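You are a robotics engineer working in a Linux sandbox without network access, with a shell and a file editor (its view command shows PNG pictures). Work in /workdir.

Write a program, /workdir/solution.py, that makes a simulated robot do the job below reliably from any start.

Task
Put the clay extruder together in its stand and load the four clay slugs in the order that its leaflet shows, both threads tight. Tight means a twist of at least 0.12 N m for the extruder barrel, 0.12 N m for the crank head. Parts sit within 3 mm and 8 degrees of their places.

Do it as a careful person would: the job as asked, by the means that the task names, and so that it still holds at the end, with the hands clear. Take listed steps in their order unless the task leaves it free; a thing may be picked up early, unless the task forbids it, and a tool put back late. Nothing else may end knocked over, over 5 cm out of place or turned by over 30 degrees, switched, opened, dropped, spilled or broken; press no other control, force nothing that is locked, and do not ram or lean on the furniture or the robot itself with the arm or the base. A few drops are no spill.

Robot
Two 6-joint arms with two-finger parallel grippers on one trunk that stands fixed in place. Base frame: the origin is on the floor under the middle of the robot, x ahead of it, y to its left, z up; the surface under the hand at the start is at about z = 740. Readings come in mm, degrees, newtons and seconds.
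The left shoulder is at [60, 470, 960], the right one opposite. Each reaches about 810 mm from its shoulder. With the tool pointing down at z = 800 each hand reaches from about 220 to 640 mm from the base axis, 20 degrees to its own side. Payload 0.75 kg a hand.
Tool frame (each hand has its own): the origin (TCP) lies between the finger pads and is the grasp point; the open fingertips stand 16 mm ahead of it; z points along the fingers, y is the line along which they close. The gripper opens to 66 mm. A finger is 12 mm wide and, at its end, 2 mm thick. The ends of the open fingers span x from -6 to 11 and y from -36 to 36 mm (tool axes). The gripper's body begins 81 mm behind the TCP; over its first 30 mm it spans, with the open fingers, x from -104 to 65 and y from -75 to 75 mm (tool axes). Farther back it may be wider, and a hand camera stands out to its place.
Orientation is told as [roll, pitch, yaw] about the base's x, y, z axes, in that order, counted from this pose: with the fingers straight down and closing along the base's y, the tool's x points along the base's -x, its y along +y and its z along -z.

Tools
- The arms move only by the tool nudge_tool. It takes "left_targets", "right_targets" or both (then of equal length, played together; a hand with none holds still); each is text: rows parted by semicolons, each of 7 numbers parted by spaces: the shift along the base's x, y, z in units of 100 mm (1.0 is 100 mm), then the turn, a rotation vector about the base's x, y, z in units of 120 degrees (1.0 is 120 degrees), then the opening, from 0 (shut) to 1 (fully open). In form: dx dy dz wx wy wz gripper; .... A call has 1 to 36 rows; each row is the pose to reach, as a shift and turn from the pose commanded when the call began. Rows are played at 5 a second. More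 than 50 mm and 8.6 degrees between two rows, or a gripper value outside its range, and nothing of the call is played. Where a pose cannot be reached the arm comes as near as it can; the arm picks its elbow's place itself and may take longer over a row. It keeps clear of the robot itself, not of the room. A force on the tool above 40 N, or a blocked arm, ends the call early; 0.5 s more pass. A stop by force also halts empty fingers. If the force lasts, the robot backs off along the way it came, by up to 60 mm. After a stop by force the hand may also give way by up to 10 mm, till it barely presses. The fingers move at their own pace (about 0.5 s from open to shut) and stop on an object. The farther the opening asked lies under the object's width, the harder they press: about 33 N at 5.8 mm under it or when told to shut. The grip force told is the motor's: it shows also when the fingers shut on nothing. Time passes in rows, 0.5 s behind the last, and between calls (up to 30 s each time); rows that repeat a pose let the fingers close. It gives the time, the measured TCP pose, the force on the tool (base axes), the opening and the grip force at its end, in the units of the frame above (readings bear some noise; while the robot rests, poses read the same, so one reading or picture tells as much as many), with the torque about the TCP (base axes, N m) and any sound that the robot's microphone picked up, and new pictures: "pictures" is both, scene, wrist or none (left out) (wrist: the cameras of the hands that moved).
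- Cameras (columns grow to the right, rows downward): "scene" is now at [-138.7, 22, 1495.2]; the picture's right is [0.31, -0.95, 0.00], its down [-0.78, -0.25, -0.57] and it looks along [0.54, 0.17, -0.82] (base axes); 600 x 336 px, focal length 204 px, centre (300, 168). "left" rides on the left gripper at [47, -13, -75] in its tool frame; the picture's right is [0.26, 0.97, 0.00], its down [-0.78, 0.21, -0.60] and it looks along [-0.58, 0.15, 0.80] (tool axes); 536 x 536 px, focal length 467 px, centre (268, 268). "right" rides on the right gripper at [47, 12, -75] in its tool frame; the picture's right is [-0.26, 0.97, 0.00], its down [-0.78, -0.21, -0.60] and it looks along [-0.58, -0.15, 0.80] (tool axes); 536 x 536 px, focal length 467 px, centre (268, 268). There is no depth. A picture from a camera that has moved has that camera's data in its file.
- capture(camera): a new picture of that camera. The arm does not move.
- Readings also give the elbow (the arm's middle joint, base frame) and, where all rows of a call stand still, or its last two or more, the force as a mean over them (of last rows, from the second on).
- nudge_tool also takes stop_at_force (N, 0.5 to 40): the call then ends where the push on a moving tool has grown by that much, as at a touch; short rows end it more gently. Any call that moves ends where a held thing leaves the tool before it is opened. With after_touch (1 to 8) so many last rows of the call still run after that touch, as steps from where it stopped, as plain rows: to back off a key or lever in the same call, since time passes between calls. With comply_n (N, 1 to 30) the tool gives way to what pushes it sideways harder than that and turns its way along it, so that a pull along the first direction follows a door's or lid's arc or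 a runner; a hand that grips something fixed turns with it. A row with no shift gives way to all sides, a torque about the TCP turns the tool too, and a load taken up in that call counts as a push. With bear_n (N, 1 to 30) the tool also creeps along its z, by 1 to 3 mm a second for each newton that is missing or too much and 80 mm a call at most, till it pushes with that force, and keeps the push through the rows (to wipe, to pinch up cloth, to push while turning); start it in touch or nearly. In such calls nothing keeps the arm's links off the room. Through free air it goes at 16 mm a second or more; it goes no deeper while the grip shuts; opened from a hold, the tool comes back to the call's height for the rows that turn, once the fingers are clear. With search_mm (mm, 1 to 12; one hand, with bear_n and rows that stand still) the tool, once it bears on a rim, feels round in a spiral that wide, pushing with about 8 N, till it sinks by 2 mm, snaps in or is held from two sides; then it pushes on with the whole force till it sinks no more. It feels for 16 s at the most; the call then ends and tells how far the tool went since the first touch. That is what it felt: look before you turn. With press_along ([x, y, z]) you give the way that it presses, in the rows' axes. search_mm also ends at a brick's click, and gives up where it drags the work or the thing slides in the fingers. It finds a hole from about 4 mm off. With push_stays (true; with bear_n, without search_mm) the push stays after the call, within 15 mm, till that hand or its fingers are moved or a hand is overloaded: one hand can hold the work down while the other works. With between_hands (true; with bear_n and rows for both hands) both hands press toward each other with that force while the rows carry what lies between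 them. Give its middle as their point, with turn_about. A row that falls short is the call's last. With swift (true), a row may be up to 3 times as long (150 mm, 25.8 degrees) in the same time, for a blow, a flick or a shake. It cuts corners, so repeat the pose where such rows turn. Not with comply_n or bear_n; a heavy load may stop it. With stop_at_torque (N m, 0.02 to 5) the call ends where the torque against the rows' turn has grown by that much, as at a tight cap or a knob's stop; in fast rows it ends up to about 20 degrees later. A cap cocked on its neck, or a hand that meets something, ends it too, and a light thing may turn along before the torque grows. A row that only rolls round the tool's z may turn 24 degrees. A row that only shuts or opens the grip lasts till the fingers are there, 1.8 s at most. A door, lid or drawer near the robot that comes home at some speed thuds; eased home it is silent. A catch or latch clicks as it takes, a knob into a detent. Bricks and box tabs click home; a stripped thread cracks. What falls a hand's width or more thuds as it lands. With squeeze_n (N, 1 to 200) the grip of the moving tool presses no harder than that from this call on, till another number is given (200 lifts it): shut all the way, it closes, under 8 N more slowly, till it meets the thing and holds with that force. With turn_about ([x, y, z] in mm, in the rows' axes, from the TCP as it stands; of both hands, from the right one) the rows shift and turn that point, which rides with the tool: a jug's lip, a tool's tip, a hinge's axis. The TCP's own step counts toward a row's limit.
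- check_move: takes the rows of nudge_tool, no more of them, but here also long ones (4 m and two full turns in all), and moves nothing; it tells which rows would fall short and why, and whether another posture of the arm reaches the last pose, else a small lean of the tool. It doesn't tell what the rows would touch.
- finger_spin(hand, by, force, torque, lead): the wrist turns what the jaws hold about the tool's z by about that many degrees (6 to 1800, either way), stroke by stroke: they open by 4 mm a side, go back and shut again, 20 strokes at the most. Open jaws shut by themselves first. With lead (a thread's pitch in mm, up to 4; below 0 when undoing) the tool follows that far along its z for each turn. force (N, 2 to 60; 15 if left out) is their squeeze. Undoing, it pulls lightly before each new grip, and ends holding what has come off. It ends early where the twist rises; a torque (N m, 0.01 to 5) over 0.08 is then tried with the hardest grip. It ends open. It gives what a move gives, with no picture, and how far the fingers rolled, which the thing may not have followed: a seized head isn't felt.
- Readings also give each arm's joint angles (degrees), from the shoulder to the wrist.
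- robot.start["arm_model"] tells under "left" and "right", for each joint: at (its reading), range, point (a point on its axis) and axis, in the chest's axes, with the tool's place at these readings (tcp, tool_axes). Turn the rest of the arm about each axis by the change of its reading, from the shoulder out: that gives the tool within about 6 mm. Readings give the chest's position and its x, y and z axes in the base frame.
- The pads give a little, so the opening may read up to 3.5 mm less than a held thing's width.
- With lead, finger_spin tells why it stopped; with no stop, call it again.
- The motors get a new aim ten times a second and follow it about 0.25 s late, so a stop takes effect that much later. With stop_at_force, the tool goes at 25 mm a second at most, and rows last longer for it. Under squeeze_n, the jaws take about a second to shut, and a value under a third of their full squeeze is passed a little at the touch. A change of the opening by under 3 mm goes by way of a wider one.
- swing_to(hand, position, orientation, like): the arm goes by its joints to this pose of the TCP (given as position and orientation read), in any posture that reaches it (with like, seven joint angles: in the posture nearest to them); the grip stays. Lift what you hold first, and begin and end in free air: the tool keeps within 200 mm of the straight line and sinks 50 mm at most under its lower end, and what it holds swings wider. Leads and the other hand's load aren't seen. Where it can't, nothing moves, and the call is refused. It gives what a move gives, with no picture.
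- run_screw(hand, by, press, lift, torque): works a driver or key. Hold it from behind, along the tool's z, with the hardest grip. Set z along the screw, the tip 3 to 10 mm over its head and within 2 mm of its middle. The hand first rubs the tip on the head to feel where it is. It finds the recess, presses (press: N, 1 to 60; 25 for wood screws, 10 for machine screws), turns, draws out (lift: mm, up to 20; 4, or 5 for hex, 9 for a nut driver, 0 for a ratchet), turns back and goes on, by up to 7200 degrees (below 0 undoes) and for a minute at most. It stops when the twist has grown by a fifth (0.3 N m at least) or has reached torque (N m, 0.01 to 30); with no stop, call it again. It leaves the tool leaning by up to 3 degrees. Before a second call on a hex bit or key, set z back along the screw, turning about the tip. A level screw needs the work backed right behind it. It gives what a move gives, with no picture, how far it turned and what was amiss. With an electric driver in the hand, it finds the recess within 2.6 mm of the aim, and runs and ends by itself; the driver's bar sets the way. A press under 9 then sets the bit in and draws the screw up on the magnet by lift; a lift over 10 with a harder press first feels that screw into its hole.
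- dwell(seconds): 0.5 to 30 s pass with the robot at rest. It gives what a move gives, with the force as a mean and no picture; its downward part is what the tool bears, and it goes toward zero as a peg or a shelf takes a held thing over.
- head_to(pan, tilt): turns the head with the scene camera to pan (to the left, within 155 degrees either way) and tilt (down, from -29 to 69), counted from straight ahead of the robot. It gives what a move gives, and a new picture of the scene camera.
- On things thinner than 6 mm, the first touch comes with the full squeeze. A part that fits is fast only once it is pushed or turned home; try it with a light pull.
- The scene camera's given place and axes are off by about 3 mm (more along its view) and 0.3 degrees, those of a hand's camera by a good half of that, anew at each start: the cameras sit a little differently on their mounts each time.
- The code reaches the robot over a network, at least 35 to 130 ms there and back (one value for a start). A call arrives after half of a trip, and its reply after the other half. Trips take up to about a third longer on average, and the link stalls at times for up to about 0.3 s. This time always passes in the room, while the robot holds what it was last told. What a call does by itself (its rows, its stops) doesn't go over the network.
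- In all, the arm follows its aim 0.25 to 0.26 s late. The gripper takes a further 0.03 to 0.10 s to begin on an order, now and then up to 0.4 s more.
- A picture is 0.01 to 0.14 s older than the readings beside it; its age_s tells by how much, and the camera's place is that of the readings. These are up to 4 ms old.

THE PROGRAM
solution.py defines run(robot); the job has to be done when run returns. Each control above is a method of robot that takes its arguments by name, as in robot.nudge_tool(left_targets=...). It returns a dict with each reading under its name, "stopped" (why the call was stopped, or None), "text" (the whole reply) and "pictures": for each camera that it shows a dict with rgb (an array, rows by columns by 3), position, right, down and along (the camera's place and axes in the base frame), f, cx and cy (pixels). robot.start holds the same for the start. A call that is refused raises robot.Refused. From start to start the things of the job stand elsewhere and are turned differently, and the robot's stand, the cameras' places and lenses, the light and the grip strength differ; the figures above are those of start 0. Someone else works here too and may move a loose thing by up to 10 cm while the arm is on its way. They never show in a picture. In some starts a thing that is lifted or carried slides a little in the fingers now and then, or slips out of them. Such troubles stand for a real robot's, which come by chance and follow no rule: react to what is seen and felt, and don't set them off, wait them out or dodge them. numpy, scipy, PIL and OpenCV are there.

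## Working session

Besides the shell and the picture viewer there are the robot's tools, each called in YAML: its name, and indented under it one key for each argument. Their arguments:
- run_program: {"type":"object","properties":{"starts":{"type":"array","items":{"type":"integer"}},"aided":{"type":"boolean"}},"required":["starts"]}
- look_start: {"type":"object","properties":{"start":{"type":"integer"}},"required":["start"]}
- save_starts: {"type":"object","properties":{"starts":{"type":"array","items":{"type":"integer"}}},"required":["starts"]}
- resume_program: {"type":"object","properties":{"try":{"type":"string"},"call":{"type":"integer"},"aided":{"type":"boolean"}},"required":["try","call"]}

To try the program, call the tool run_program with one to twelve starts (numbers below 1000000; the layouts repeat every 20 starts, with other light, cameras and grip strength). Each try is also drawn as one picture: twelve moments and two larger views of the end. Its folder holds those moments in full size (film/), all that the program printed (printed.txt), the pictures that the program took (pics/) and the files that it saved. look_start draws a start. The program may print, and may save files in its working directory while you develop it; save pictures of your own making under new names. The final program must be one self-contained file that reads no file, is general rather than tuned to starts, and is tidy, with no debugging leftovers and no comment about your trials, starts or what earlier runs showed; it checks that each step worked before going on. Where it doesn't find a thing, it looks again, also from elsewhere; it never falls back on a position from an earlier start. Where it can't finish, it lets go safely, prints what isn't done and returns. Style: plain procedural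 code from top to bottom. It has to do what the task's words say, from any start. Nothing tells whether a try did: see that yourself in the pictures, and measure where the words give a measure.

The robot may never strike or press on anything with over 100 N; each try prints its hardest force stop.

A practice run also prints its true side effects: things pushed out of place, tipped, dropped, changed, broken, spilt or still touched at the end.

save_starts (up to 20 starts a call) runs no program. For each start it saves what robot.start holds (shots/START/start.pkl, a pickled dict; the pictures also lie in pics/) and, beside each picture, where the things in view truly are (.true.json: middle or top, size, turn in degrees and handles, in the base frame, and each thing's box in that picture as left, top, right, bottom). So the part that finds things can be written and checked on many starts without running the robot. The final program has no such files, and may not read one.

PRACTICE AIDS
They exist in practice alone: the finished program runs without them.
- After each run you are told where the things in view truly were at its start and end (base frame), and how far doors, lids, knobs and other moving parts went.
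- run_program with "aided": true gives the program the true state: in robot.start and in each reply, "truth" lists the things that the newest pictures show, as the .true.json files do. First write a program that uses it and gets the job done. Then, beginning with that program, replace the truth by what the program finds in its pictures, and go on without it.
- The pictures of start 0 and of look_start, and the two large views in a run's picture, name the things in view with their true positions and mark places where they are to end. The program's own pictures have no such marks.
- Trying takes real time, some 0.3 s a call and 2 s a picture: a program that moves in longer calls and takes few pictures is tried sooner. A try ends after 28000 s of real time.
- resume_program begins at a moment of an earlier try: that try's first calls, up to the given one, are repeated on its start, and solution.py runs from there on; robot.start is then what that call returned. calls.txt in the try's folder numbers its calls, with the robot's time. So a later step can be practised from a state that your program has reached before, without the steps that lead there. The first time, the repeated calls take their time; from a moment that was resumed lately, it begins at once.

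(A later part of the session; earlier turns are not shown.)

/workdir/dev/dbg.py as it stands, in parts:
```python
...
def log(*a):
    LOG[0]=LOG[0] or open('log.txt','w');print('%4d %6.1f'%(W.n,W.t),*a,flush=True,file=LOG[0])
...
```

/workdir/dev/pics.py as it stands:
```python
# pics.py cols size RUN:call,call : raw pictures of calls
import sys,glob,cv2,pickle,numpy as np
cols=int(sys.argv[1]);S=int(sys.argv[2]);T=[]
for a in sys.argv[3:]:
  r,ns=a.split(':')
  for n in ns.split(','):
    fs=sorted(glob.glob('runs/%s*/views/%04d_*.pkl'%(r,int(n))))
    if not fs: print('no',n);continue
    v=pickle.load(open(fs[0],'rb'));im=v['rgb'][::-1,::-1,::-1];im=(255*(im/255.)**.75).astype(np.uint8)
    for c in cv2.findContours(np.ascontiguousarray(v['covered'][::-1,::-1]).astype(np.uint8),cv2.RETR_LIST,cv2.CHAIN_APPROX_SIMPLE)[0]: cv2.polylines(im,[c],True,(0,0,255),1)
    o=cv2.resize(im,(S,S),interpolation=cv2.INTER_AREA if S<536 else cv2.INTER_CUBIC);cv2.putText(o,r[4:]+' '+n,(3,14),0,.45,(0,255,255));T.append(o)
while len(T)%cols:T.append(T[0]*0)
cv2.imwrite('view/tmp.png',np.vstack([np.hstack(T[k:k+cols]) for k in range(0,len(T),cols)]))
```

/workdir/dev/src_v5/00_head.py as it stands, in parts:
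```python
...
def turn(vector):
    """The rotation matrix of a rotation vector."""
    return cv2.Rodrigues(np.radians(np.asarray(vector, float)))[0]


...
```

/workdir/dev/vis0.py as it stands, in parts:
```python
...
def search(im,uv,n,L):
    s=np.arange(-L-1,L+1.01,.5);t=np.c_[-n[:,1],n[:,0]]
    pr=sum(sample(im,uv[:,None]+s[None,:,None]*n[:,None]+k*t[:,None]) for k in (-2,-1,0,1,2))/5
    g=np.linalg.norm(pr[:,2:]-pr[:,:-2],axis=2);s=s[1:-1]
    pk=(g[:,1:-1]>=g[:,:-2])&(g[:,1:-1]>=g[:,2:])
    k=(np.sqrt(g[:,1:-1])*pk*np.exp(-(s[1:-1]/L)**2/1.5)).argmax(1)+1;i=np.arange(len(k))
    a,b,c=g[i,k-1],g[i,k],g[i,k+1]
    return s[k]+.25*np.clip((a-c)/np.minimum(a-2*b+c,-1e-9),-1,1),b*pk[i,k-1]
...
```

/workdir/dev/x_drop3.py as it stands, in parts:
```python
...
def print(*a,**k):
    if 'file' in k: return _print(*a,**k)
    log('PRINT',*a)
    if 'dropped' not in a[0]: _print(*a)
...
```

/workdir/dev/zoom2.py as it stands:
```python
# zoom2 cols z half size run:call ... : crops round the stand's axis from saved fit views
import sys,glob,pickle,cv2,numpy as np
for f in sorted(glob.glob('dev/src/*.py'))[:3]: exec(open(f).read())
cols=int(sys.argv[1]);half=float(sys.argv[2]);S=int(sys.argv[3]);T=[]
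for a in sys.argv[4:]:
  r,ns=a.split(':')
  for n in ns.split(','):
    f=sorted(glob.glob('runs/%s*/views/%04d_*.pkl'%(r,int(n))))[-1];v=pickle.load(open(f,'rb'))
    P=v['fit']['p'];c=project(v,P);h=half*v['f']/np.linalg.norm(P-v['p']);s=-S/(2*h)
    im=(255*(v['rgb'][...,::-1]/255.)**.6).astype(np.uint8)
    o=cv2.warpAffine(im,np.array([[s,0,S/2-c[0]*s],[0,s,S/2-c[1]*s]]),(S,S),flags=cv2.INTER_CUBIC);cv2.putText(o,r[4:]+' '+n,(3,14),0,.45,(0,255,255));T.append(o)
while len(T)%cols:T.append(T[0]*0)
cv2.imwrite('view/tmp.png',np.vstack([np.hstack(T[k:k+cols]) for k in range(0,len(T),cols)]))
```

```bash
cd /workdir && python3 dev/zoom2.py 4 30 380 046_start351:67,69,71,79,83,100,119,139 && cp view/tmp.png view/a.png; cat dev/src/10_parts.py
```

```text
# ---------------------------------------------------------------- the things of the job

STAND = make_shape([box([-54.6, -75, -1.1], [54.6, 75, 13.9], 1.4), lathe([(23.1, 35.8), (23.1, 50.75)], 6),
                    box([22, -14, 13], [46.6, 14, 51], 2)],
                   [loop(17.85, 50.75, 6), loop(16.4, 49.6, 6), loop(23.1, 50.75, 6)], 1.6)
NOZZLE = make_shape([cylinder(15.87, 0, 18, 0.9, 6)], [loop(13.05, 16.7), loop(14.3, 18), loop(7.2, 0)], 1.5)
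DIE = make_shape([cylinder(12.3, 0, 4, 0.7)], [loop(2.7, 4, 4)], 0.5)
BARREL = make_shape([cylinder(12.6, 0, 85, 0.7), cylinder(14.9, 50.2, 68.6)], [loop(11.2, 85), loop(14.9, 68.6)], 1.0)
SLUG = make_shape([cylinder(9.2, 0, 15, 1.2)], [loop(9.1, 13.9)], 0.7)
PISTON = make_shape([cylinder(9.3, 0, 16, 1.0)], [loop(8.4, 16)], 1.2)
CRANK = make_shape([cylinder(16.87, 0, 18.2, 1.0), cylinder(3.95, 17, 70, 0, 16), cylinder(6.4, 66.4, 79.4, 0.8, 20)]
                   + [cylinder(*size)[:, [0, 2, 1]] + UP * 73 for size in
                      ((2.65, -30, 30, 0, 12), (4.8, 27.6, 37, 1, 16), (4.8, -37, -27.6, 1, 16))])

# The leaflet's frame has its origin in the middle of its foot. A place on it is (0, to the left, up the page).
PAGE = turn([0, 30, 0])
LEAFLET = make_shape([box([0, -210, 2], [1, 210, 305]) @ PAGE.T],
                     [np.array([[0, -106, 17], [0, -197, 17], [0, -197, 84], [0, -106, 84], [0, -106, 17]]) @ PAGE.T])
SLUG_ICONS = [(0, left, 175) for left in (110, 10, -90, -190)]

# Colours as tints: the logarithms of red to green, blue to green and brightness, against the background.
TINTS = dict(purple=(0.24, 0.73, -0.2), pink=(0.8, 0.5, -0.12), white=(0.09, 0.08, 0.3), black=(0, 0.03, -0.5),
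             brass=(0.21, -0.47, -0.22), blue=(-0.48, 0.52, -0.4), brown=(0.31, -0.08, -0.33),
             teal=(-0.09, 0.06, -0.07), steel=(0.1, 0.11, 0))
SLUG_COLOURS = ("purple", "white", "pink", "black")

# What else may stand about: something small, and the neighbours' leaflets on both sides of the job's own.
SMALL_THING = cylinder(13, 0, 17)
NEIGHBOURS = make_shape([box([0, y, 0], [60, y + 500, 305]) @ PAGE.T for y in (-780, 280)])

# The block that carries the robot's arms hangs over the near edge of the table, and shades a strip of it.
BASE_EDGE, BASE_TOP, SHADE_EDGE = 172.0, 835.0, 220.0
BASE = make_shape([box([-200, -600, 0], [BASE_EDGE, 600, BASE_TOP])])

# marks: what shows from afar, as (colour or None for any, height, radius, weight).
# body: the height of the middle of its thickest piece. looks: the colours that this piece may seem to have.
# grip: the height on the part that goes between the pads, and where that lies in the tool's frame (x, z).
# twist: the same for screwing the part in. width: its width at the grip. squeeze and weight are in N.
# period: the pads may close along the part's x axis and at every multiple of this angle from it; 0 for any angle.
# entering: how deep it is lowered into the mouth, the least depth that shows it went in, and how hard it is pressed.
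# rest, seat: the height of its foot over the table when it is put in, and when it is home; loose parts have neither.
PARTS = {
    "nozzle": dict(shape=NOZZLE, height=18, width=32, grip=(10, 3, 16), period=60, squeeze=30, weight=0.2,
                   entering=(7.5, 4, 2), rest=42, seat=42, body=9, looks=["blue"], marks=[("blue", 11, 18, 1.0)]),
    "die": dict(shape=DIE, height=4, width=24.6, grip=(-0.3, 3, 16), period=0, squeeze=15, weight=0.1,
                entering=(0, 0, 0), body=2, looks=["steel", "white"], marks=[("brown", 3, 26, 1.6)]),
    "barrel": dict(shape=BARREL, height=85, width=25.2, grip=(24, 3, 10), twist=(59, 0, 5), period=0, squeeze=35,
                   weight=0.4, entering=(6, 2, 1), rest=55.5, seat=50.7, body=59, looks=["black"],
                   marks=[("black", 55, 14, 0.7), (None, 84, 12, 0.3), (None, 8, 13, 0.5), (None, -25, 10, -0.3)]),
    "piston": dict(shape=PISTON, height=16, width=18.6, grip=(8.5, 3, 16), period=0, squeeze=20, weight=0.3,
                   entering=(5.5, 2.5, 1), body=8, looks=["brass"], marks=[("brass", 9, 11, 1.0)]),
    "crank": dict(shape=CRANK, height=79, width=34, grip=(10, 3, 11), twist=(9, 0, 11), period=180, squeeze=35,
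                  weight=0.5, entering=(6, 2, 1), rest=130, seat=125.5, body=9, looks=["blue"],
                  marks=[("blue", 9, 18, 0.8), (None, 45, 5, 0.5), (None, 73, 8, 0.3)]),
}
PARTS.update({colour: dict(shape=SLUG, height=15, width=18.4, grip=(8, 3, 16), period=0, squeeze=12, weight=0.1,
                           entering=(5.5, 2.5, 1), body=7.5, looks=[colour], marks=[(colour, 9, 11, 1.0)])
              for colour in SLUG_COLOURS})
TALL_PARTS = ("crank", "barrel")


def called(name):
    """What a part is called in messages."""
    return f"the {name} slug" if name in SLUG_COLOURS else f"the {name}"
```

View /workdir/view/a.png

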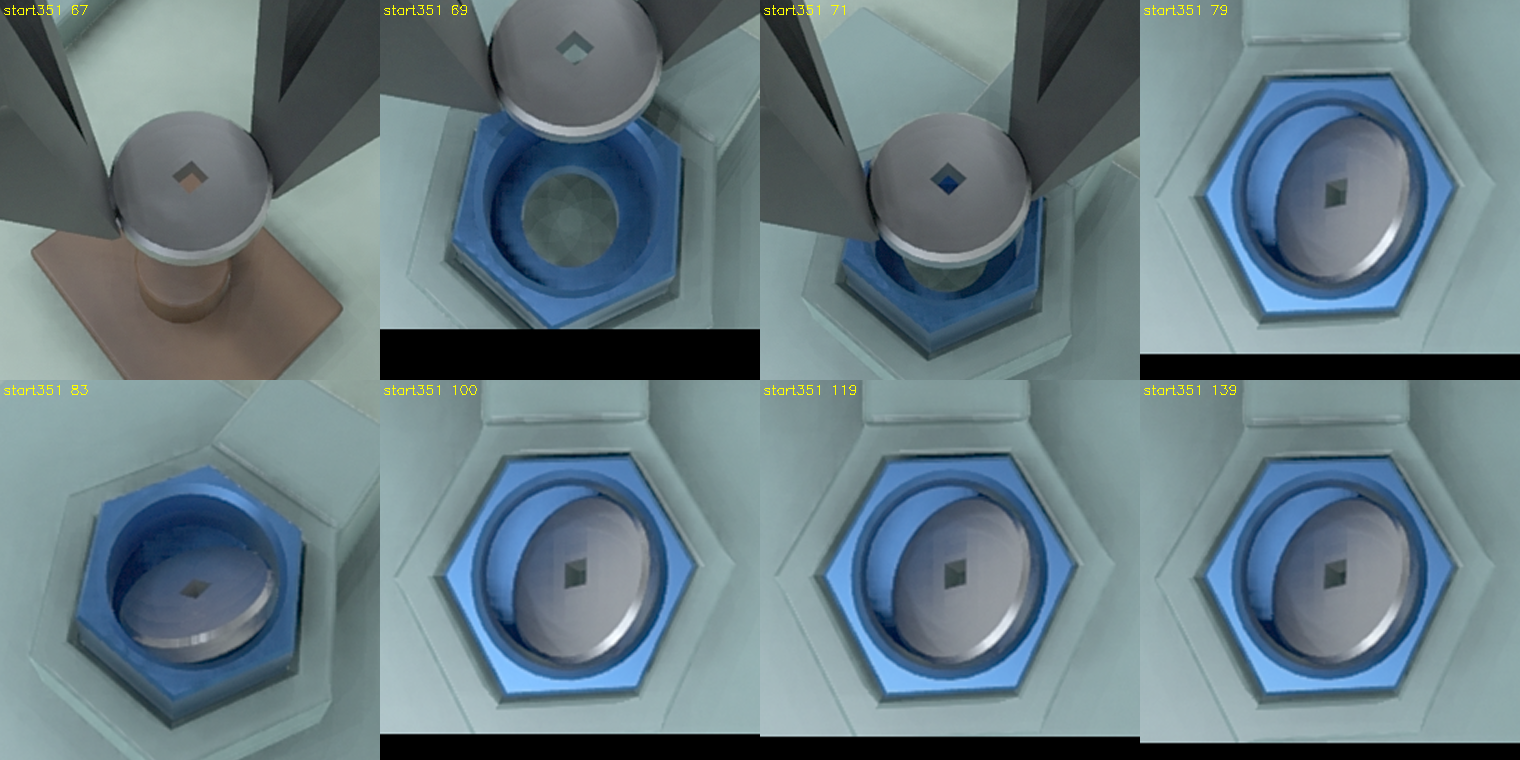

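```bash
cd /workdir && cat dev/src/40_see.py; awk '$1>=176 && $1<=186' runs/046_start351/log.txt | grep -v '  fit ' | cut -c1-230;  awk '$1>=176' runs/046_start351/log.txt | grep -B3 -A0 'STOP' | grep -v '  fit ' | cut -c1-200
```

```text
# ---------------------------------------------------------------- looking with the hand's camera

ORIGIN = np.eye(3), np.zeros(3)
LOWEST_LOOK = TABLE + 135


def tool_view(job, arm):
    """A new picture of the hand's camera, placed in the tool's frame, with the fingers marked as covered."""
    move(job, arm, [arm["aim"]], pictures="wrist")
    view = make_view(arm["reply"]["pictures"][arm["side"]])
    R, p = arm["read"]
    view["R"], view["p"] = arm["camera"] or (R.T @ view["R"], R.T @ (view["p"] - p))
    if not arm["camera"]:
        find_camera(arm, view)
    cover(view, fingers(max(arm["opening"], 17)), *ORIGIN)
    return view


def find_camera(arm, view):
    """Learn how the camera sits on its mount, from where it sees the open fingertips."""
    view["covered"][int(0.62 * len(view["covered"])):] = 1
    fit = fit_shape(view, fingers(arm["opening"]), *ORIGIN, [1.7] * 3 + [0.17] * 3, 20)
    view["covered"][:] = 0
    if fit["share"] > 0.6:
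        arm["camera"] = view["R"], view["p"] = fit["R"].T @ view["R"], fit["R"].T @ (view["p"] - fit["p"])


def best_fit(view, shape, starts, spread, search):
    """The best of the fits that begin at these poses."""
    fits = [fit_shape(view, shape, R, p, spread, search) for R, p in starts]
    return max(fits, key=lambda fit: fit["share"] * min(fit["count"], 40))


def measure_load(arm, view):
    """Measure how the part sits between the pads now. It may have slid along them, or swung about them."""
    load = arm["load"]
    part = PARTS[load["name"]]
    pivot = load["p"] + load["R"][:, 2] * part["grip"][0]
    down = -tool_pose(arm)[0][2] * [1, 0, 1]
    shape = raised(part["shape"], -part["grip"][0])
    far = range(0, 25 if load["name"] in TALL_PARTS else 13, 3)
    for swings, slides, enough in (((0, -6, 6), (0, -3, 3), 0.65), ((0, -10, 10, -20, 20), far, 0.45)):
        starts = [(turn([0, swing, 0]) @ load["R"], pivot + slide * down) for swing in swings for slide in slides]
        fit = best_fit(view, shape, starts, [2.5, 0.4, 2.5, 0.7, 3, 0.7], 10)
        if fit["share"] > enough and holds(arm):
            load.update(R=fit["R"], p=fit["p"] - fit["R"][:, 2] * part["grip"][0])
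            cover(view, part["shape"], load["R"], load["p"], 4)
            return
    raise Trouble(f"{called(load['name'])} is not in the fingers as it should be")


def holds(arm):
    """Whether the fingers are shut on something as wide as what they were to grip."""
    return arm["asked"] == 0 and -4.5 < arm["opening"] - arm["width"] < 0.2 * arm["width"]


def look(job, arm):
    """A new picture of the hand's camera, placed in the base frame. A held part is measured anew in it."""
    view = tool_view(job, arm)
    if arm["load"]:
        measure_load(arm, view)
    arm["view"] = view
    R, p = tool_pose(arm)
    return dict(view, R=R @ view["R"], p=R @ view["p"] + p)


def look_at(job, arm, target, distance=270.0, swing=0.0, tilt=0.0):
    """Take a picture of a place from afar, with the hand turned as near to swing and tilt as suits, or give None."""
    solids, points = obstacles(job, target), hand_points(FULL_OPENING)
    camera = np.array([47, -12 * np.sign(arm["shoulder"][1]), -75])
    gaze = np.array([-0.49, 0.12 * np.sign(arm["shoulder"][1]), 0.86])
    choices = []
    for turned, tilted in itertools.product(range(-80, 81, 20), range(-16, 33, 8)):
        R = pointing(outward(arm, target) + turned, tilted)
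        p = target - R @ (camera + distance * gaze)
        p[2] = max(p[2], LOWEST_LOOK)
        line = np.linspace(target, p + R @ camera, 30)[2:]
        hidden = clearance(solids, line + UP * 6) < 6
        choices.append((min(comfort(arm, solids, points, R, p - UP * SAG), 8) - 6 * hidden
                        - abs(turned - swing) / 40 - abs(tilted - tilt) / 12, R, p))
    score, R, p = max(choices, key=lambda choice: choice[0])
    if score < -6:
        return None
    travel(job, arm, R, p, FULL_OPENING)
    return look(job, arm)


def look_down(job, arm, target):
    """Take a picture from straight above a place."""
    solids, points = obstacles(job), hand_points(FULL_OPENING)
    choices = []
    for turned, tilted in itertools.product(range(-160, 161, 20), (-16, -24, -32)):
        R = pointing(outward(arm, target) + turned, tilted)
        p = target + UP * 140 - R @ arm["camera"][1]
        choices.append((comfort(arm, solids, points, R, p - UP * SAG) - abs(turned) / 100, R, p))
    _, R, p = max(choices, key=lambda choice: choice[0])
    travel(job, arm, R, p, FULL_OPENING)
    return look(job, arm)


def calibrate(job):
    """Learn how far each joint lies from its reading, and where the stand is, from several views of the stand."""
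    state = np.zeros(18)
    cov = np.diag(np.square([1.5, 1.5, 1.5, 3, 3, 3] * 2 + [15, 15, 0.7, 0.1, 0.1, 6]))
    R_given, p_given = job["stand"]
    shape = raised(STAND, -30)
    for first, arm in zip((0, 6), job["arms"]):
        good = 0
        for distance, swing, tilt in ((310, 0, 0), (230, 60, 0), (230, -60, 0), (260, 0, 24), (220, 0, -8),
                                      (300, 40, 8), (300, -40, 8)):
            R, p = job["stand"][0], job["stand"][1] + UP * 30
            view = look_at(job, arm, p, distance, swing, tilt)
            if not view:
                continue
            jacobian = forward(arm, inverse(arm, *arm["read"]))[2]
            model = np.c_[np.zeros((6, 12)), np.eye(6)]
            model[:, first:first + 6] = -jacobian
            model[:3, first:first + 6] -= np.radians(np.cross(jacobian[3:].T, p - arm["read"][1])).T
            doubt = model @ cov @ model.T + np.diag(np.square([1, 1, 1, 0.3, 0.3, 0.3]))
            errors = np.random.default_rng(0).multivariate_normal(np.zeros(6), doubt, 10 if good else 40)
            fit = best_fit(view, shape, [(turn(error[3:]) @ R, p + error[:3]) for error in errors],
                           2 * np.sqrt(np.diag(doubt)) + 1, 20 if good else 45)
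            if fit["share"] < 0.5 or not arm["camera"]:
                continue
            gain = cov @ model.T @ np.linalg.inv(doubt + 2 * fit["cov"])
            state += gain @ np.r_[fit["p"] - p, turn_of(fit["R"] @ R.T)]
            cov -= gain @ model @ cov
            job["arms"][0]["offsets"], job["arms"][1]["offsets"] = state[:6].copy(), state[6:12].copy()
            job["stand"] = turn(state[15:]) @ R_given, p_given + state[12:15]
            good += 1
            if good == 5:
                break
        park(job, arm)
        if good < 3:
            raise Trouble(f"the {arm['side']} hand's camera doesn't make out the stand")
 176  393.2   travel right 6s miss [2.2 1.4 0.4]
 176  393.2 look_at  left [232. 206. 742.] 270 0.00
 177  397.1   travel left 4s miss [ 0.3 -0.3  0.7]
 178  397.9 look_at  left [350. 276. 742.] 270 0.00
 179  401.5   travel left 4s miss [-0.5 -1.   0. ]
 180  402.3   plan  die -> {score=-1.57 room=-0.07 arm=left R=R[ 55.  159.3  -5.8]}
 180  402.3 pick  left die (-0.30 3 16) R[ 55.  159.3  -5.8]
 181  407.3 STOP nudge_tool stopped in row 10 (left hand): the force on the tool passed its limit at 47 N (the readings are from after the stop); the commanded pose is now the measured one
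 181  407.3 TEXT nudge_tool stopped in row 10 (left hand): the force on the tool passed its limit at 47 N (the readings are from after the stop); the commanded pose is now the measured one
 182  408.1 pick TROUBLE the left arm was stopped: stopped in row 10 (left hand): the force on the tool passed its limit at 47 N (the readings are from after the stop); the commanded pose is now the measured one
 182  408.1 PRINT Trouble with the die: the left arm was stopped: stopped in row 10 (left hand): the force on the tool passed its limit at 47 N (the readings are from after the stop); the commanded pose is now the measured one
 182  408.1 recover 
 184  410.7   fingers 66.0 -> 65.9 0.1
 185  413.7   rise 70 [ 0.3  0.5 69.7]
 186  417.3   travel left 4s miss [ 0.8 -0.4 -0.6]
 180  402.3   plan  die -> {score=-1.57 room=-0.07 arm=left R=R[ 55.  159.3  -5.8]}
 180  402.3 pick  left die (-0.30 3 16) R[ 55.  159.3  -5.8]
 181  407.3 STOP nudge_tool stopped in row 10 (left hand): the force on the tool passed its limit at 47 N (the readings are from after the stop); the commanded pose is now the measured one
--
 202  464.8   plan  die -> {score=-1.54 room=-0.04 arm=left R=R[ 54.9 159.4  -5.8]}
 202  464.8 pick  left die (-0.30 3 16) R[ 54.9 159.4  -5.8]
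 203  470.1 STOP nudge_tool stopped in row 10 (left hand): the force on the tool passed its limit at 48 N (the readings are from after the stop); the commanded pose is now the measured one
--
 224  527.0   plan  die -> {score=-1.65 room=-0.15 arm=left R=R[ 54.9 159.4  -5.8]}
 224  527.0 pick  left die (-0.30 3 16) R[ 54.9 159.4  -5.8]
 225  532.1 STOP nudge_tool stopped in row 10 (left hand): the force on the tool passed its limit at 64 N (the readings are from after the stop); the commanded pose is now the measured one
--
 246  589.4   plan  die -> {score=-1.56 room=-0.06 arm=left R=R[ 54.9 159.4  -5.8]}
 246  589.4 pick  left die (-0.30 3 16) R[ 54.9 159.4  -5.8]
 247  594.7 STOP nudge_tool stopped in row 10 (left hand): the force on the tool passed its limit at 51 N (the readings are from after the stop); the commanded pose is now the measured one
--
 264  639.0   plan  die -> {score=-2.84 room=-1.34 arm=left R=R[ 76.1 151.   -8. ]}
 264  639.0 pick  left die (-0.30 3 16) R[ 76.1 151.   -8. ]
 265  645.1 STOP nudge_tool stopped in row 17 (left hand): the force on the tool passed its limit at 50 N (the readings are from after the stop); the commanded pose is now the measured one
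```

```bash
cd /workdir && cat > dev/an70.py <<'EOF'
import sys,glob,re,numpy as np
np.set_printoptions(precision=1,suppress=True,linewidth=200,formatter={'float':lambda x:'%4.1f'%x})
for f in sorted(glob.glob('dev/src/*.py'))[:1]: exec(open(f).read())
for f in sorted(glob.glob('runs/0[34]*_start*/log.txt')):
    if int(f[5:8])<int(sys.argv[1]): continue
    L=open(f).read().splitlines();i=[k for k,l in enumerate(L) if re.search('put_in +\w+ die',l)]
    for i0 in i[:1]:
        fits=[];st='';pokes=[];on=True
        for l in L[i0+1:]:
            if 'CHECKPOINT' in l or 'RESULT' in l or 'DROP' in l or 'recover' in l: break
            m=re.search(r'measure_load share ([0-9.]+) n (\d+) p \[([^\]]*)\] r \[([^\]]*)\]',l)
            if m: fits.append((np.array(m[3].split(),float),turn(np.array(m[4].split(),float))[:2,2]*57.3))
            if 'steer 0.6' in l: st=l.split('|')[0].split()[-1]
            if ' poke ' in l: pokes.append(l.split('[')[1][:-6])
        if st: print(f[5:8],f[14:17],L[i0].split()[3][0],' | '.join('%s%s'%x for x in fits),st,len(pokes) or '',*pokes[:1])
EOF
python3 dev/an70.py 38
```

```text
040 243 r [ 3.5  0.1 15.8][-12.4 -0.1] | [ 3.3  0.0 16.2][-11.7 -0.1] | [ 3.8  0.1 15.3][-13.0 -0.1] -0.2,-0.3,0.2/0.3 
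040 244 r [ 2.9  0.1 15.1][-23.5  0.4] | [ 3.0  0.1 15.1][-23.4  0.4] | [ 3.0  0.1 15.1][-23.4  0.4] -0.6,0.0,-1.1/0.1 
040 246 r [ 2.5 -0.2 18.7][-22.9  0.2] | [ 2.6 -0.2 18.7][-22.9 -0.1] | [ 2.6 -0.1 18.7][-22.7 -0.2] -0.5,-0.1,0.0/0.4 
040 248 r [ 4.2 -0.1 14.2][ 0.7  0.1] | [ 4.1 -0.0 14.3][ 0.9 -0.0] | [ 4.1 -0.2 13.5][-5.8  0.0] -0.1,-0.3,0.8/0.2 
040 250 l [ 2.7 -0.0 15.8][-23.5 -0.2] | [ 3.1 -0.1 15.5][-23.8 -0.2] | [ 3.2 -0.1 15.3][-24.0 -0.1] 0.6,0.1,0.4/0.3 
040 251 r [ 3.1 -0.4 15.1][ 3.4 -0.2] | [ 3.4 -0.4 15.0][ 1.5  0.0] | [ 3.0 -0.9 15.1][-4.0  0.4] -0.1,0.1,0.3/0.2 
040 253 l [ 2.4 -0.1 15.7][-4.7  0.2] | [ 2.6 -0.1 15.7][-4.9  0.3] | [ 2.3 -0.1 16.2][-3.6  0.4] 0.1,-0.3,0.2/0.3 
040 255 r [ 4.0 -0.1 14.3][ 0.8  0.2] | [ 3.7 -0.2 14.2][-5.6  0.1] | [ 3.4 -0.3 15.0][-4.5  0.1] 0.1,0.1,1.3/0.2 
040 256 r [ 2.9  0.1 15.8][-30.5  0.1] | [ 3.1  0.1 15.4][-30.9 -0.0] | [ 3.0  0.1 15.6][-30.8 -0.1] -0.2,0.3,-0.5/0.2 
040 257 r [ 3.6 -0.1 16.5][-3.5 -0.0] | [ 3.7 -0.1 16.6][-4.3  0.0] | [ 3.6 -0.2 16.8][-3.7  0.2] 0.7,-0.5,-0.5/0.2 
040 259 r [ 1.8 -0.0 18.2][-22.5  0.1] | [ 2.7 -0.0 19.6][-29.4 -0.1] | [ 3.2  0.1 18.6][-30.1 -0.0] -0.0,0.3,-0.9/0.2 
041 260 r [ 3.5  0.0 14.9][ 0.9  0.0] | [ 2.2 -0.4 16.9][-1.0 -0.1] | [ 3.0 -0.1 16.0][ 1.9 -0.1] 0.1,0.2,0.5/0.3 
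041 262 r [ 2.4  0.1 16.1][-33.5  0.2] | [ 2.2  0.0 16.7][-33.5  0.2] | [ 2.3 -0.0 16.5][-33.6  0.3] -0.3,-0.0,-0.7/0.3 
041 265 r [ 5.4 -0.1 11.3][-14.8  0.1] | [ 5.6  0.0 11.1][-15.4  0.2] | [ 5.2 -0.1 11.8][-14.2  0.2] -0.3,-0.5,-0.6/0.3 
041 267 l [ 2.7 -0.1 17.1][-16.0  0.0] | [ 2.7 -0.1 17.0][-15.9  0.1] | [ 2.6 -0.1 17.1][-15.8 -0.1] 0.1,-0.5,-0.9/0.3 
041 269 r [ 1.2  0.1 16.4][-33.2 -0.1] | [ 1.1  0.0 16.6][-33.2  0.1] | [ 1.2  0.0 16.4][-33.5  0.2] 0.2,-0.0,-0.2/0.2 
041 272 l [ 2.1  0.1 17.2][-3.9  0.0] | [ 1.9  0.1 17.5][-2.9 -0.0] | [ 2.9 -0.0 15.6][-5.8 -0.0] 0.0,-0.3,-0.5/0.1 
041 274 r [ 4.1  0.0 16.2][-23.2  0.0] | [ 4.4  0.1 15.9][-23.3  0.1] | [ 4.6  0.1 15.6][-23.6  0.1] -0.5,-0.3,0.2/0.1 /workdir/dev/an70.py:6: SyntaxWarning: invalid escape sequence '\w'
  L=open(f).read().splitlines();i=[k for k,l in enumerate(L) if re.search('put_in +\w+ die',l)]
Traceback (most recent call last):
  File "/workdir/dev/an70.py", line 14, in <module>
    if ' poke ' in l: pokes.append(l.split('[')[1][:-6])
                                   ~~~~~~~~~~~~^^^
IndexError: list index out of range
```

```bash
cd /workdir && sed -i "s/pokes.append(l.split('\[')\[1\]\[:-6\])/pokes.append(l[-18:])/; s/re.search('put_in/re.search(r'put_in/" dev/an70.py && python3 dev/an70.py 36 | tail -n +12 | awk 'NR>30 || /\/0\.[0-9] [0-9]/' | tail -62; grep -E '^ 1(79|80) .*share 0\.[6-9]' runs/046_start351/log.txt | cut -c1-170; python3 dev/pics.py 2 536 046_start351:178,180
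```

```text
041 278 r [ 2.5 -0.0 15.1][-36.5  0.2] | [ 2.4  0.1 15.1][-36.9  0.1] | [ 2.9  0.2 14.1][-37.5 -0.0] 0.2,-0.4,-0.1/0.2 5 0.    5.5 -10. ] 8
046 346 r [ 1.3  0.0 16.9][-22.2 -0.2] | [ 1.7  0.1 16.3][-22.9 -0.3] | [ 1.2  0.0 17.2][-21.6 -0.2] 0.0,0.4,-0.9/0.3 
046 347 l [ 2.5  0.0 16.3][-15.3  0.1] | [ 2.7 -0.0 16.0][-15.6  0.1] | [ 2.8 -0.0 15.8][-15.5  0.1] -0.4,-0.4,-0.2/0.1 
046 348 r [ 3.4 -0.7 15.5][ 2.1 -0.0] | [ 2.9 -0.9 16.5][ 4.7 -0.0] | [ 2.8 -1.2 16.0][-2.5  0.4] -0.3,-0.5,0.4/0.1 
046 351 r [ 4.3 -0.0 13.8][ 0.6 -0.2] | [ 4.2 -0.1 14.3][ 0.8  0.1] | [ 3.9 -0.5 14.4][-5.1  0.4] 0.2,-0.2,-0.9/0.1 4  -2.7  -4.8 -10. ]
046 353 l [ 3.5  0.1 17.5][-2.9  0.2] | [ 3.8 -0.0 16.6][-3.6  0.3] | [ 4.1 -0.1 16.1][-4.3  0.5] -0.1,-0.4,0.5/0.1 
046 355 r [ 3.8 -0.1 14.6][ 1.3  0.0] | [ 3.5 -0.2 15.3][ 2.3  0.0] | [ 3.8 -0.3 14.7][ 1.9  0.4] 0.4,-0.1,-0.0/0.2 
046 356 r [ 1.9  0.0 15.6][-33.1 -0.3] | [ 2.1  0.0 15.5][-33.7 -0.6] | [ 1.8 -0.1 16.1][-33.2 -0.8] -0.4,0.3,1.5/0.4 
046 358 r [ 3.1  0.0 15.8][-36.8 -0.1] | [ 3.0  0.0 15.9][-37.0 -0.1] | [ 3.2  0.1 15.6][-36.8 -0.3] 0.5,-0.1,1.1/0.1 
046 359 r [ 3.2  0.0 16.4][-23.4 -0.2] | [ 3.3  0.1 16.4][-23.4 -0.3] | [ 3.5  0.1 16.1][-23.6 -0.4] 0.3,0.4,0.5/0.3 
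 180  402.3   fit fit_part share 0.85 n 38 p [348.3 244.3 739.9] r [-0.  0.  0.] sd [1.1 0.7 2.  0.5 0.5 0. ] from [368. 228. 740.]
 180  402.3   fit fit_part share 0.61 n 33 p [404.4 285.9 740.2] r [ 0. -0.  0.] sd [1.8 0.5 2.2 0.5 0.5 0. ] from [422. 286. 740.]
 180  402.3   fit fit_part share 0.87 n 38 p [348.3 244.2 739.7] r [ 0.  0. -0.] sd [1.1 0.7 2.  0.5 0.5 0. ] from [346. 246. 740.]
 180  402.3   fit fallen die lean 11 hd 20 share 0.79 n 37 p [346.5 245.  740.4] r [-3.8 10.  -1.4] sd [1.4 0.9 2.5 3.9 2.8 8.1] from [346.  246.  742.4]
```

View /workdir/view/tmp.png

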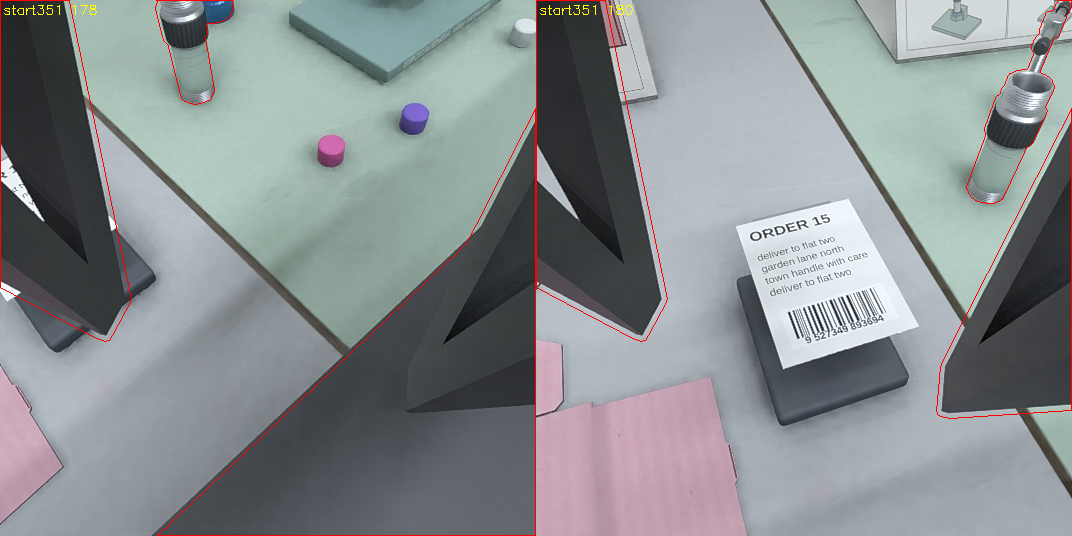

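```bash
cd /workdir && cat dev/x3.py dev/x_res.py; ls dev/x*.py | tr '\n' ' '; cat dev/src/30_arm.py; sed -n 75,84p runs/046_start351/calls.txt | cut -c1-150
```

```text
def body(robot):
    job=resume(sorted(__import__('glob').glob('/workdir/runs/043_start307/ck/*nozzle.pkl'))[0],50);job['fallen'].add('nozzle');job['working']=job['arms'][0]
    job['places']['nozzle']=np.eye(3),np.array([434.,110,740])
    add_part(job,'nozzle');print('done')
run=guarded(body)
def resume(ck,n):
    job=restore(ck);W.n=n
    for a in job['arms']:
        take_readings(a,W.start);a['asked']=FULL_OPENING if a['opening']>60 else 0;take_over(job,a)
    return job
dev/x1.py dev/x2.py dev/x3.py dev/x_ck.py dev/x_drop.py dev/x_drop3.py dev/x_res.py dev/x_settle.py 

# ---------------------------------------------------------------- the arms

JOINT_AXES = np.eye(3)[[2, 1, 1, 0, 1, 0]]
LINK_TO_TOOL = np.array([[0.0, 0.0, 1.0], [0.0, 1.0, 0.0], [-1.0, 0.0, 0.0]])
STIFFNESS = np.array([1.4, 1.4, 2.5, 0.5, 0.7, 0.25])  # of the joints, in N m a degree
FULL_OPENING = 66.0
HAND_BOX = box([-58, -75, -205], [65, 75, -50])


def new_arm(start, side):
    """What is known of an arm: its build, its calibration, its last readings and orders, and its load."""
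    model = start["arm_model"][side]
    shoulder, elbow, wrist, tool = (np.array(point) for point in
                                    (model["point"][1], model["point"][3], model["point"][5], model["tcp"]))
    lengths = np.linalg.norm([elbow - shoulder, wrist - elbow, tool - wrist], axis=1)
    arm = dict(side=side, shoulder=shoulder + start["chest position"], lengths=lengths, offsets=np.zeros(6),
               trim=np.zeros(6), asked=FULL_OPENING, width=0.0, camera=None, load=None, aim=None)
    take_readings(arm, start)
    return arm


def take_readings(arm, reply):
    side = arm["side"]
    R = Rotation.from_euler("xyz", reply[side + "_orientation"], degrees=True).as_matrix() @ DOWN
    arm.update(read=(R, np.array(reply[side + "_position"])), opening=reply[side + "_opening"], reply=reply)


def forward(arm, angles):
    """The tool's pose at these joint angles, and how it changes with each of them."""
    upper, fore, hand = arm["lengths"]
    R, p, axes, points = np.eye(3), arm["shoulder"], [], []
    for angle, axis, length in zip(angles, JOINT_AXES, (0, upper, fore, 0, hand, 0)):
        axes.append(R @ axis)
        points.append(p)
        R = R @ turn(axis * angle)
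        p = p + R[:, 0] * length
    return R @ LINK_TO_TOOL, p, np.vstack([np.radians(np.cross(axes, p - points)).T, np.transpose(axes)])


def inverse(arm, R, p):
    """The joint angles for a pose, elbow up: swing, shoulder, elbow, forearm roll, wrist, hand roll."""
    upper, fore, hand = arm["lengths"]
    wrist = p - hand * R[:, 2] - arm["shoulder"]
    reach = np.linalg.norm(wrist)
    cosines = [(a * a + reach ** 2 - b * b) / (2 * a * reach) for a, b in ((upper, fore), (fore, upper))]
    at_shoulder, at_wrist = np.degrees(np.arccos(np.clip(cosines, -1, 1)))
    slope = np.degrees(np.arcsin(wrist[2] / reach))
    rest = turn([0, slope - at_wrist, 0]) @ turn(-UP * heading(wrist)) @ R @ LINK_TO_TOOL.T
    return np.array([heading(wrist), -slope - at_shoulder, at_shoulder + at_wrist, heading([-rest[2, 0], rest[1, 0]]),
                     np.degrees(np.arccos(np.clip(rest[0, 0], -1, 1))), heading([rest[0, 2], rest[0, 1]])])


def error_at(arm, R, p):
    """How far the tool truly lies from this reading: a shift and a rotation vector."""
    error = forward(arm, inverse(arm, R, p))[2] @ arm["offsets"]
    return error[:3], error[3:]


def tool_pose(arm):
    """The tool's true pose, as far as the calibration tells it."""
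    R, p = arm["read"]
    shift, twist = error_at(arm, R, p)
    return turn(twist) @ R, p + shift


def joints_for(arm, R, p):
    """The joint readings at which the tool truly has this pose."""
    shift, twist = error_at(arm, R, p)
    return inverse(arm, turn(-twist) @ R, p - shift)


def trunk_room(arm, R, p):
    """How far the hand keeps in front of the robot's own base, or above it."""
    if p[0] > 400:
        return np.inf
    R, p, _ = forward(arm, joints_for(arm, R, p))
    return max((HAND_BOX @ R.T + p)[:, 0].min() - 152, p[2] - 890)


def slack(arm, R, p):
    """How far a pose keeps off the base and full stretch (mm), a straight wrist and the joints' limits (degrees)."""
    _, shoulder, elbow, forearm, wrist, hand = inverse(arm, R, p)
    spare = arm["lengths"][:2].sum() - np.linalg.norm(p - arm["lengths"][2] * R[:, 2] - arm["shoulder"])
    return min(-12 - shoulder, spare / 2 - 3, 150 - elbow, 85 - abs(forearm), wrist - 18, 120 - wrist, 168 - abs(hand),
               trunk_room(arm, R, p))


def command_for(arm, angles, senses=0.0, press=0.0):
    """The pose to command for these joint readings, while the joints move in these senses (-1, 0 or 1).

    It makes up for sag, friction and the load's weight, and has the tool press down so hard (N).
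    """
    R, p, jacobian = forward(arm, angles)
    lever = np.linalg.norm((p - 100 * R[:, 2] - arm["shoulder"])[:2]) / 1000
    sag = np.array([0, 3.26 * lever - 0.16, 0.33, 0, 0, 0])
    friction = np.array([0.16, 0.48 + 1.59 * lever, 0.5, 0.15, 0.27, 0.16])
    lift = (PARTS[arm["load"]["name"]]["weight"] if arm["load"] else 0.0) - press
    bending = lift * np.degrees(jacobian[2]) / 1000 / STIFFNESS
    return forward(arm, angles - sag + senses * friction + bending + arm["trim"])[:2]


def take_over(job, arm):
    """Have the arm hold the pose that it has, or one just above. After this its commanded pose is known exactly."""
    robot, side = job["robot"], arm["side"]
    arm["trim"] = np.zeros(6)
    for lift in (0, 15, 40):
        R, p = command_for(arm, inverse(arm, *lifted(arm, arm["read"], arm["read"][1][2] + lift)))
        orientation = Rotation.from_matrix(R @ DOWN).as_euler("xyz", degrees=True)
        try:
            take_readings(arm, robot.swing_to(hand=side, position=p.tolist(), orientation=orientation.tolist(),
                                              like=list(arm["reply"][side + "_joint angles"])))
        except robot.Refused:
            continue
        arm["aim"] = R, p
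        return
    raise Trouble(f"the {side} arm doesn't take its orders")


def play(job, arm, poses, opening=None, **options):
    """Command the tool through these poses, one a row. Gives why the robot stopped, or None."""
    arm["asked"] = arm["asked"] if opening is None else min(opening, FULL_OPENING)
    for first in range(0, len(poses), 36):
        R_aim, p_aim = arm["aim"]
        rows = [[*(p - p_aim) / 100, *turn_of(R @ R_aim.T) / 120, arm["asked"] / FULL_OPENING]
                for R, p in poses[first:first + 36]]
        targets = {arm["side"] + "_targets": "; ".join(" ".join(f"{value:.6f}" for value in row) for row in rows)}
        try:
            reply = job["robot"].nudge_tool(**targets, **options)
        except job["robot"].Refused as refusal:
            return str(refusal)
        take_readings(arm, reply)
        if reply["stopped"] or "out of reach" in reply["text"]:
            take_over(job, arm)
            return reply["stopped"] or "out of reach"
        arm["aim"] = poses[first + len(rows) - 1]
    return None


def move(job, arm, poses, opening=None, **options):
    """Play poses where nothing should stop the arm."""
    stopped = play(job, arm, poses, opening, **options)
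    if stopped:
        raise Trouble(f"the {arm['side']} arm was stopped: {stopped}")


def spaced(pose_at, step):
    """Poses along a way from 0 to 1, eased at both ends, at most `step` mm and 8 degrees apart."""
    count = 1
    while True:
        shares = np.linspace(0, 1, count + 1)
        poses = [pose_at(share) for share in 0.4 * shares + 0.6 * shares ** 2 * (3 - 2 * shares)]
        longest = max(max(np.linalg.norm(q - p) / step, np.linalg.norm(turn_of(S @ R.T)) / 8)
                      for (R, p), (S, q) in zip(poses, poses[1:]))
        if longest <= 1:
            return poses[1:]
        count = int(count * longest) + 1


def straight(start, end, step=30.0):
    """The poses of a straight way between two poses."""
    twist = turn_of(end[0] @ start[0].T)
    return spaced(lambda share: (turn(twist * share) @ start[0], start[1] + (end[1] - start[1]) * share), step)


def by_joints(arm, start, end, step=45.0):
    """The poses of a way on which all joints turn evenly."""
    first, last = inverse(arm, *start), inverse(arm, *end)
    return spaced(lambda share: forward(arm, first + (last - first) * share)[:2], step)


def commands(arm, way, press=0.0):
    """The poses to command so that the tool truly goes through those of a way, and then rests without creeping."""
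    last, senses, poses = inverse(arm, *arm["read"]), np.zeros(6), [arm["aim"]]
    for pose in way:
        angles = joints_for(arm, *pose)
        moving = np.abs(angles - last) > 0.06
        senses[moving], last[moving] = np.sign(angles - last)[moving], angles[moving]
        poses += straight(poses[-1], command_for(arm, angles, senses, press), 48.0)
    poses += poses[-1:] + straight(poses[-1], command_for(arm, angles, 0.0, press), 48.0)
    return poses[1:] + poses[-1:] * 2


def glide(job, arm, R, p, step=12.0, press=0.0):
    """Move the tool straight to a pose."""
    move(job, arm, commands(arm, straight(tool_pose(arm), (R, p), step), press))


def steer(job, arm, R, p, near=1.0, level=1.5):
    """Move the tool to a pose in free air, and correct it till it is within `near` sideways and `level` in height.

    Where the joints' friction makes it jump to and fro, more and more is allowed.
    """
    miss = np.zeros(3)
    for attempt in range(14):
        R_now, p_now = tool_pose(arm)
        before, miss = miss, p - p_now
        off = max(np.linalg.norm(miss[:2]) / near, abs(miss[2]) / level, np.linalg.norm(turn_of(R @ R_now.T)) / near)
        if off < max(1, 0.4 + attempt / 7):
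            return
        if attempt > 1 and max(np.linalg.norm(miss[:2]), -miss[2]) > 8 and np.linalg.norm(miss - before) < 2:
            raise Trouble(f"something is in the {arm['side']} hand's way")
        glide(job, arm, R, p)
        arm["trim"] = arm["trim"] + 0.4 * (joints_for(arm, R, p) - inverse(arm, *arm["read"]))


def press_down(job, arm, R, p, hardest):
    """Lower the tool to a pose, pressing up to so hard (N) where it meets something. Gives how far above it stays."""
    press, gap = 0.0, tool_pose(arm)[1][2] - p[2]
    while press <= hardest and gap > 0.8:
        glide(job, arm, R, p + UP * max(gap - 4, 0), 2.0, press)
        before, gap = gap, tool_pose(arm)[1][2] - p[2]
        if before - gap < 0.7:
            press += max(0.5, press)
    return gap
75 169.0 s nudge_tool
76 170.2 s nudge_tool
77 172.4 s nudge_tool
78 175.8 s nudge_tool
79 176.6 s nudge_tool
80 180.3 s nudge_tool
81 181.1 s nudge_tool
82 184.2 s nudge_tool
83 185.0 s nudge_tool
84 190.1 s nudge_tool
```

```bash
cd /workdir && cat dev/src/25_spot.py; cat dev/p53.py | head -40
```

```text
# ---------------------------------------------------------------- finding things by their colours

CELL = 2.0
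GRID = np.stack(np.meshgrid(np.arange(120, 780, CELL), np.arange(-560, 560, CELL), indexing="ij"), -1)


def make_view(picture):
    """A picture with its camera's pose and lens, and a mask for what is covered in it."""
    left, _, right = np.linalg.svd(np.array([picture["right"], picture["down"], picture["along"]]).T)
    rgb = np.asarray(picture["rgb"], np.float32)
    return dict(R=left @ right, p=np.array(picture["position"], float), f=picture["f"],
                c=np.array([picture["cx"], picture["cy"]]) - 0.5, smooth=cv2.GaussianBlur(rgb, (0, 0), 0.6),
                covered=np.zeros(rgb.shape[:2], np.uint8))


def tints_of(colours, background):
    """Tints against a background colour. Darkness counts for less, since shade darkens everything."""
    red, green, blue = np.moveaxis(np.log((colours + 8) / (background + 8)), -1, 0)
    brightness = (red + green + blue) / 3
    return np.stack([red - green, blue - green, np.maximum(brightness, 0.35 * brightness)], -1).astype(np.float32)


def likeness(tints, colour):
    """How much of a colour each tint holds, from 0 to 1; for None, how much it stands out at all."""
    if colour is None:
        return np.clip(np.linalg.norm(tints, axis=-1) / 0.2 - 0.3, 0, 1)
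    wanted = np.array(TINTS[colour], np.float32)
    along = tints @ wanted / (wanted @ wanted)
    across = np.linalg.norm(tints - along[..., None] * wanted, axis=-1)
    return np.clip(along, 0, 1) * np.exp(-(across / (0.05 + 0.3 * np.linalg.norm(wanted))) ** 2)


def from_above(view, image, height):
    """An image of this view redrawn over the grid, as it would be if all lay at this height over the table."""
    pixels = project(view, np.dstack([GRID, np.full(GRID.shape[:2], TABLE + height)]))
    seen = visible(view, pixels.reshape(-1, 2)).reshape(GRID.shape[:2])
    return sample(image, pixels), seen


def table_tints(view, area):
    """The picture's tints against the table, whose colour is the usual one in this area of the grid."""
    colours, seen = from_above(view, view["smooth"], 0)
    colours = colours[seen & area] if (seen & area).any() else view["smooth"].reshape(-1, 3)
    return tints_of(view["smooth"], np.median(colours, axis=0))


def standing_out(view, image, height, radius):
    """For each grid cell, by how much an image is higher in a disc there than in the ring round it."""
    values, seen = from_above(view, image, height)
    steps = np.arange(-int((radius + 12) / CELL), int((radius + 12) / CELL) + 1) * CELL
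    distance = np.hypot(*np.meshgrid(steps, steps))
    disc, ring = distance <= 0.8 * radius, (distance > radius + 4) & (distance <= radius + 12)
    return cv2.filter2D((values * seen).astype(np.float32), -1, disc / disc.sum() - ring / ring.sum())


def peaks(scores, least, count):
    """The highest separate peaks of a score over the grid, as (score, place on the table)."""
    tops = np.argwhere((scores > least) & (scores == cv2.dilate(scores, np.ones((13, 13), np.uint8))))
    found = [(float(scores[row, column]), np.append(GRID[row, column], TABLE)) for row, column in tops]
    return sorted(found, key=lambda peak: -peak[0])[:count]


def work_area(stand, leaflet):
    """How likely a part is at each grid cell: 1 round the stand, less far out or beside the leaflet, 0 behind that."""
    behind, aside = np.moveaxis((GRID - leaflet[1][:2]) @ leaflet[0][:2, :2], -1, 0)
    open_table = np.where(behind < -6, 1, 0.5 * (behind < 90) * (np.abs(np.abs(aside) - 275) < 60))
    local = np.abs((GRID - stand[1][:2]) @ stand[0][:2, :2])
    fading = np.clip(1 - np.maximum(local[..., 1] - 285, 0) / 150, 0.3, 1)
    return (fading * open_table * (local.max(2) < 420) * (local.max(2) > 25)).astype(np.float32)


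def spot(job, view, marks):
    """Where the picture shows something with these marks, as (score, place): the best, then those near its middle."""
    tints = table_tints(view, job["area"] == 1)
    scores = [weight * standing_out(view, likeness(tints, colour), height, radius)
              for colour, height, radius, weight in marks]
    found, middle = peaks(sum(scores) * (scores[0] > 0.06) * job["area"], 0.12, 10), at_height(view, view["c"], TABLE)
    return found[:3] + [peak for peak in found[3:] if np.linalg.norm(peak[1] - middle) < 80][:1]


def spot_in_shade(job, view):
    """Where something in the base's shade is lighter than all else that lies so far from the base."""
    values, seen = from_above(view, np.log(view["smooth"].mean(2) + 8), 12)
    usual = np.ma.median(np.ma.array(values, mask=~seen), axis=1).filled(0)
    strip = (GRID[..., 0] > BASE_EDGE) & (GRID[..., 0] < SHADE_EDGE)
    return peaks(cv2.blur((values - usual[:, None]) * seen, (7, 7)) * strip * job["area"], 0.15, 2)


def find_stand(view):
    """The stand's pose from afar, or None."""
    teal = from_above(view, likeness(table_tints(view, np.abs(GRID - [420, 0]).max(2) < 170), "teal"), 14)[0]
    scores = 2 * cv2.blur(teal, (70, 50)) - cv2.blur(teal, (100, 80))
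    fits = [fit_shape(view, STAND, turn(UP * yaw), place, [15, 15, 2, 0.2, 0.2, 10], 4)
            for _, place in peaks(scores, 0.15, 2) for yaw in range(-45, 46, 15)]
    best = max(fits, key=lambda fit: fit["share"], default=None)
    if not best or best["share"] <= 0.45:
        return None
    return turn(UP * heading(best["R"][:, 0])), np.append(best["p"][:2], TABLE)


def find_leaflet(view, stand):
    """The pose of the leaflet behind the stand, or None. Its two dark green drawings tell it from others."""
    dark = [*itertools.product([0], (-113, -128, -175, -190), (24, 50, 77)), (0, 170, 215), (0, 130, 212)]
    paper = [*itertools.product([0], (-98, -20, 20, 80, 120, 180), (24, 50, 77)), (0, -130, 8), (0, -180, 8)]
    brightness = np.log(view["smooth"].mean(2) + 8)
    places = stand + np.array(list(itertools.product(range(80, 320, 5), range(-160, 160, 5), [0])))
    trials = []
    for R in (turn(UP * yaw) for yaw in range(-30, 31, 4)):
        light, shade = (sample(brightness, project(view, places[:, None] + np.array(marks) @ (R @ PAGE).T))
                        for marks in (paper, dark))
        scores = light.mean(1) - light.std(1) - shade.mean(1) - shade.std(1) / 2
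        trials.append((scores.max(), R, places[scores.argmax()]))
    trials.sort(key=lambda trial: -trial[0])
    fits = [fit_shape(view, LEAFLET, R, p, [10, 10, 3, 0.3, 0.3, 4]) for _, R, p in trials[:4]]
    best = max(fits, key=lambda fit: fit["share"])
    return (best["R"], best["p"]) if best["share"] > 0.7 else None


def read_order(view, leaflet):
    """The slugs' colours as the leaflet's steps 5 to 8 show them, or None if that isn't clear."""
    R, p = leaflet
    patch = np.array(list(itertools.product([0], range(-5, 6), range(-5, 6))))
    shown = []
    for icon in SLUG_ICONS:
        slug, paper = (seen_at(view, view["smooth"], p + (patch + icon + shift) @ (R @ PAGE).T)
                       for shift in ([0, 0, 0], [0, 5, -28]))
        red, blue, brightness = tints_of(slug, np.median(paper, axis=0)).mean(0)
        shown.append("pink" if red > 0.17 else "purple" if blue > 0.13 else "black" if brightness < -0.17 else "white")
    return shown if sorted(shown) == sorted(SLUG_COLOURS) else None


def clutter(job, view):
    """Whatever stands about, as (corners, R, p): low things for small spots, high ones for larger dark patches."""
    tints = table_tints(view, job["area"] == 1)
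    spots = standing_out(view, likeness(tints, None), 8, 12) * (job["area"] > 0)
    found = [(SMALL_THING, np.eye(3), place) for _, place in peaks(spots, 0.45, 40)]
    dark, seen = from_above(view, (tints[..., 2] < -0.22).astype(np.uint8), 0)
    dark = cv2.morphologyEx(dark * seen, cv2.MORPH_OPEN, np.ones((5, 5), np.uint8))
    for column, row, width, depth, _ in cv2.connectedComponentsWithStats(dark)[2][1:]:
        if 60 < CELL * min(depth, width) and CELL * max(depth, width) < 170:
            corner = np.append(GRID[row, column], TABLE)
            found.append((box(corner, corner + [CELL * depth, CELL * width, 65]), np.eye(3), np.zeros(3)))
    return found
from ed import *
sub('60_handle.py','''    starts = [(R, p + shift) for shift in SHIFTS]
    whole = best_fit(view, raised(assembly(job), -height), starts, [3, 3, 3, 1, 1, 1.5], 16)
    fit = fit_shape(view, top, whole["R"], whole["p"], [1.5, 1.5, 0.7, 1, 1, 1.5])
''','''    shape = raised(assembly(job), -height)
    whole = best_fit(view, shape, [(R, p + shift) for shift in SHIFTS], [3, 3, 3, 1, 1, 1.5], 16)
    fit = fit_shape(view, dict(top, planes=shape["planes"]), whole["R"], whole["p"], [0.7, 0.7, 0.7, 0.7, 0.7, 1.5])
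''')
sub('80_run.py','''        with contextlib.suppress(Trouble):
            if arm["asked"] < FULL_OPENING or''','''        with contextlib.suppress(Trouble):
            if arm["opening"] < 2:
                rise(job, arm, 30)
            if arm["asked"] < FULL_OPENING or''')
sub('80_run.py','''    """Put back what a hand still holds, and bring the hands up into free air."""''',
'''    """Put back what a hand still holds, and bring the hands up into free air. Shut fingers may be in a bore."""''')
```

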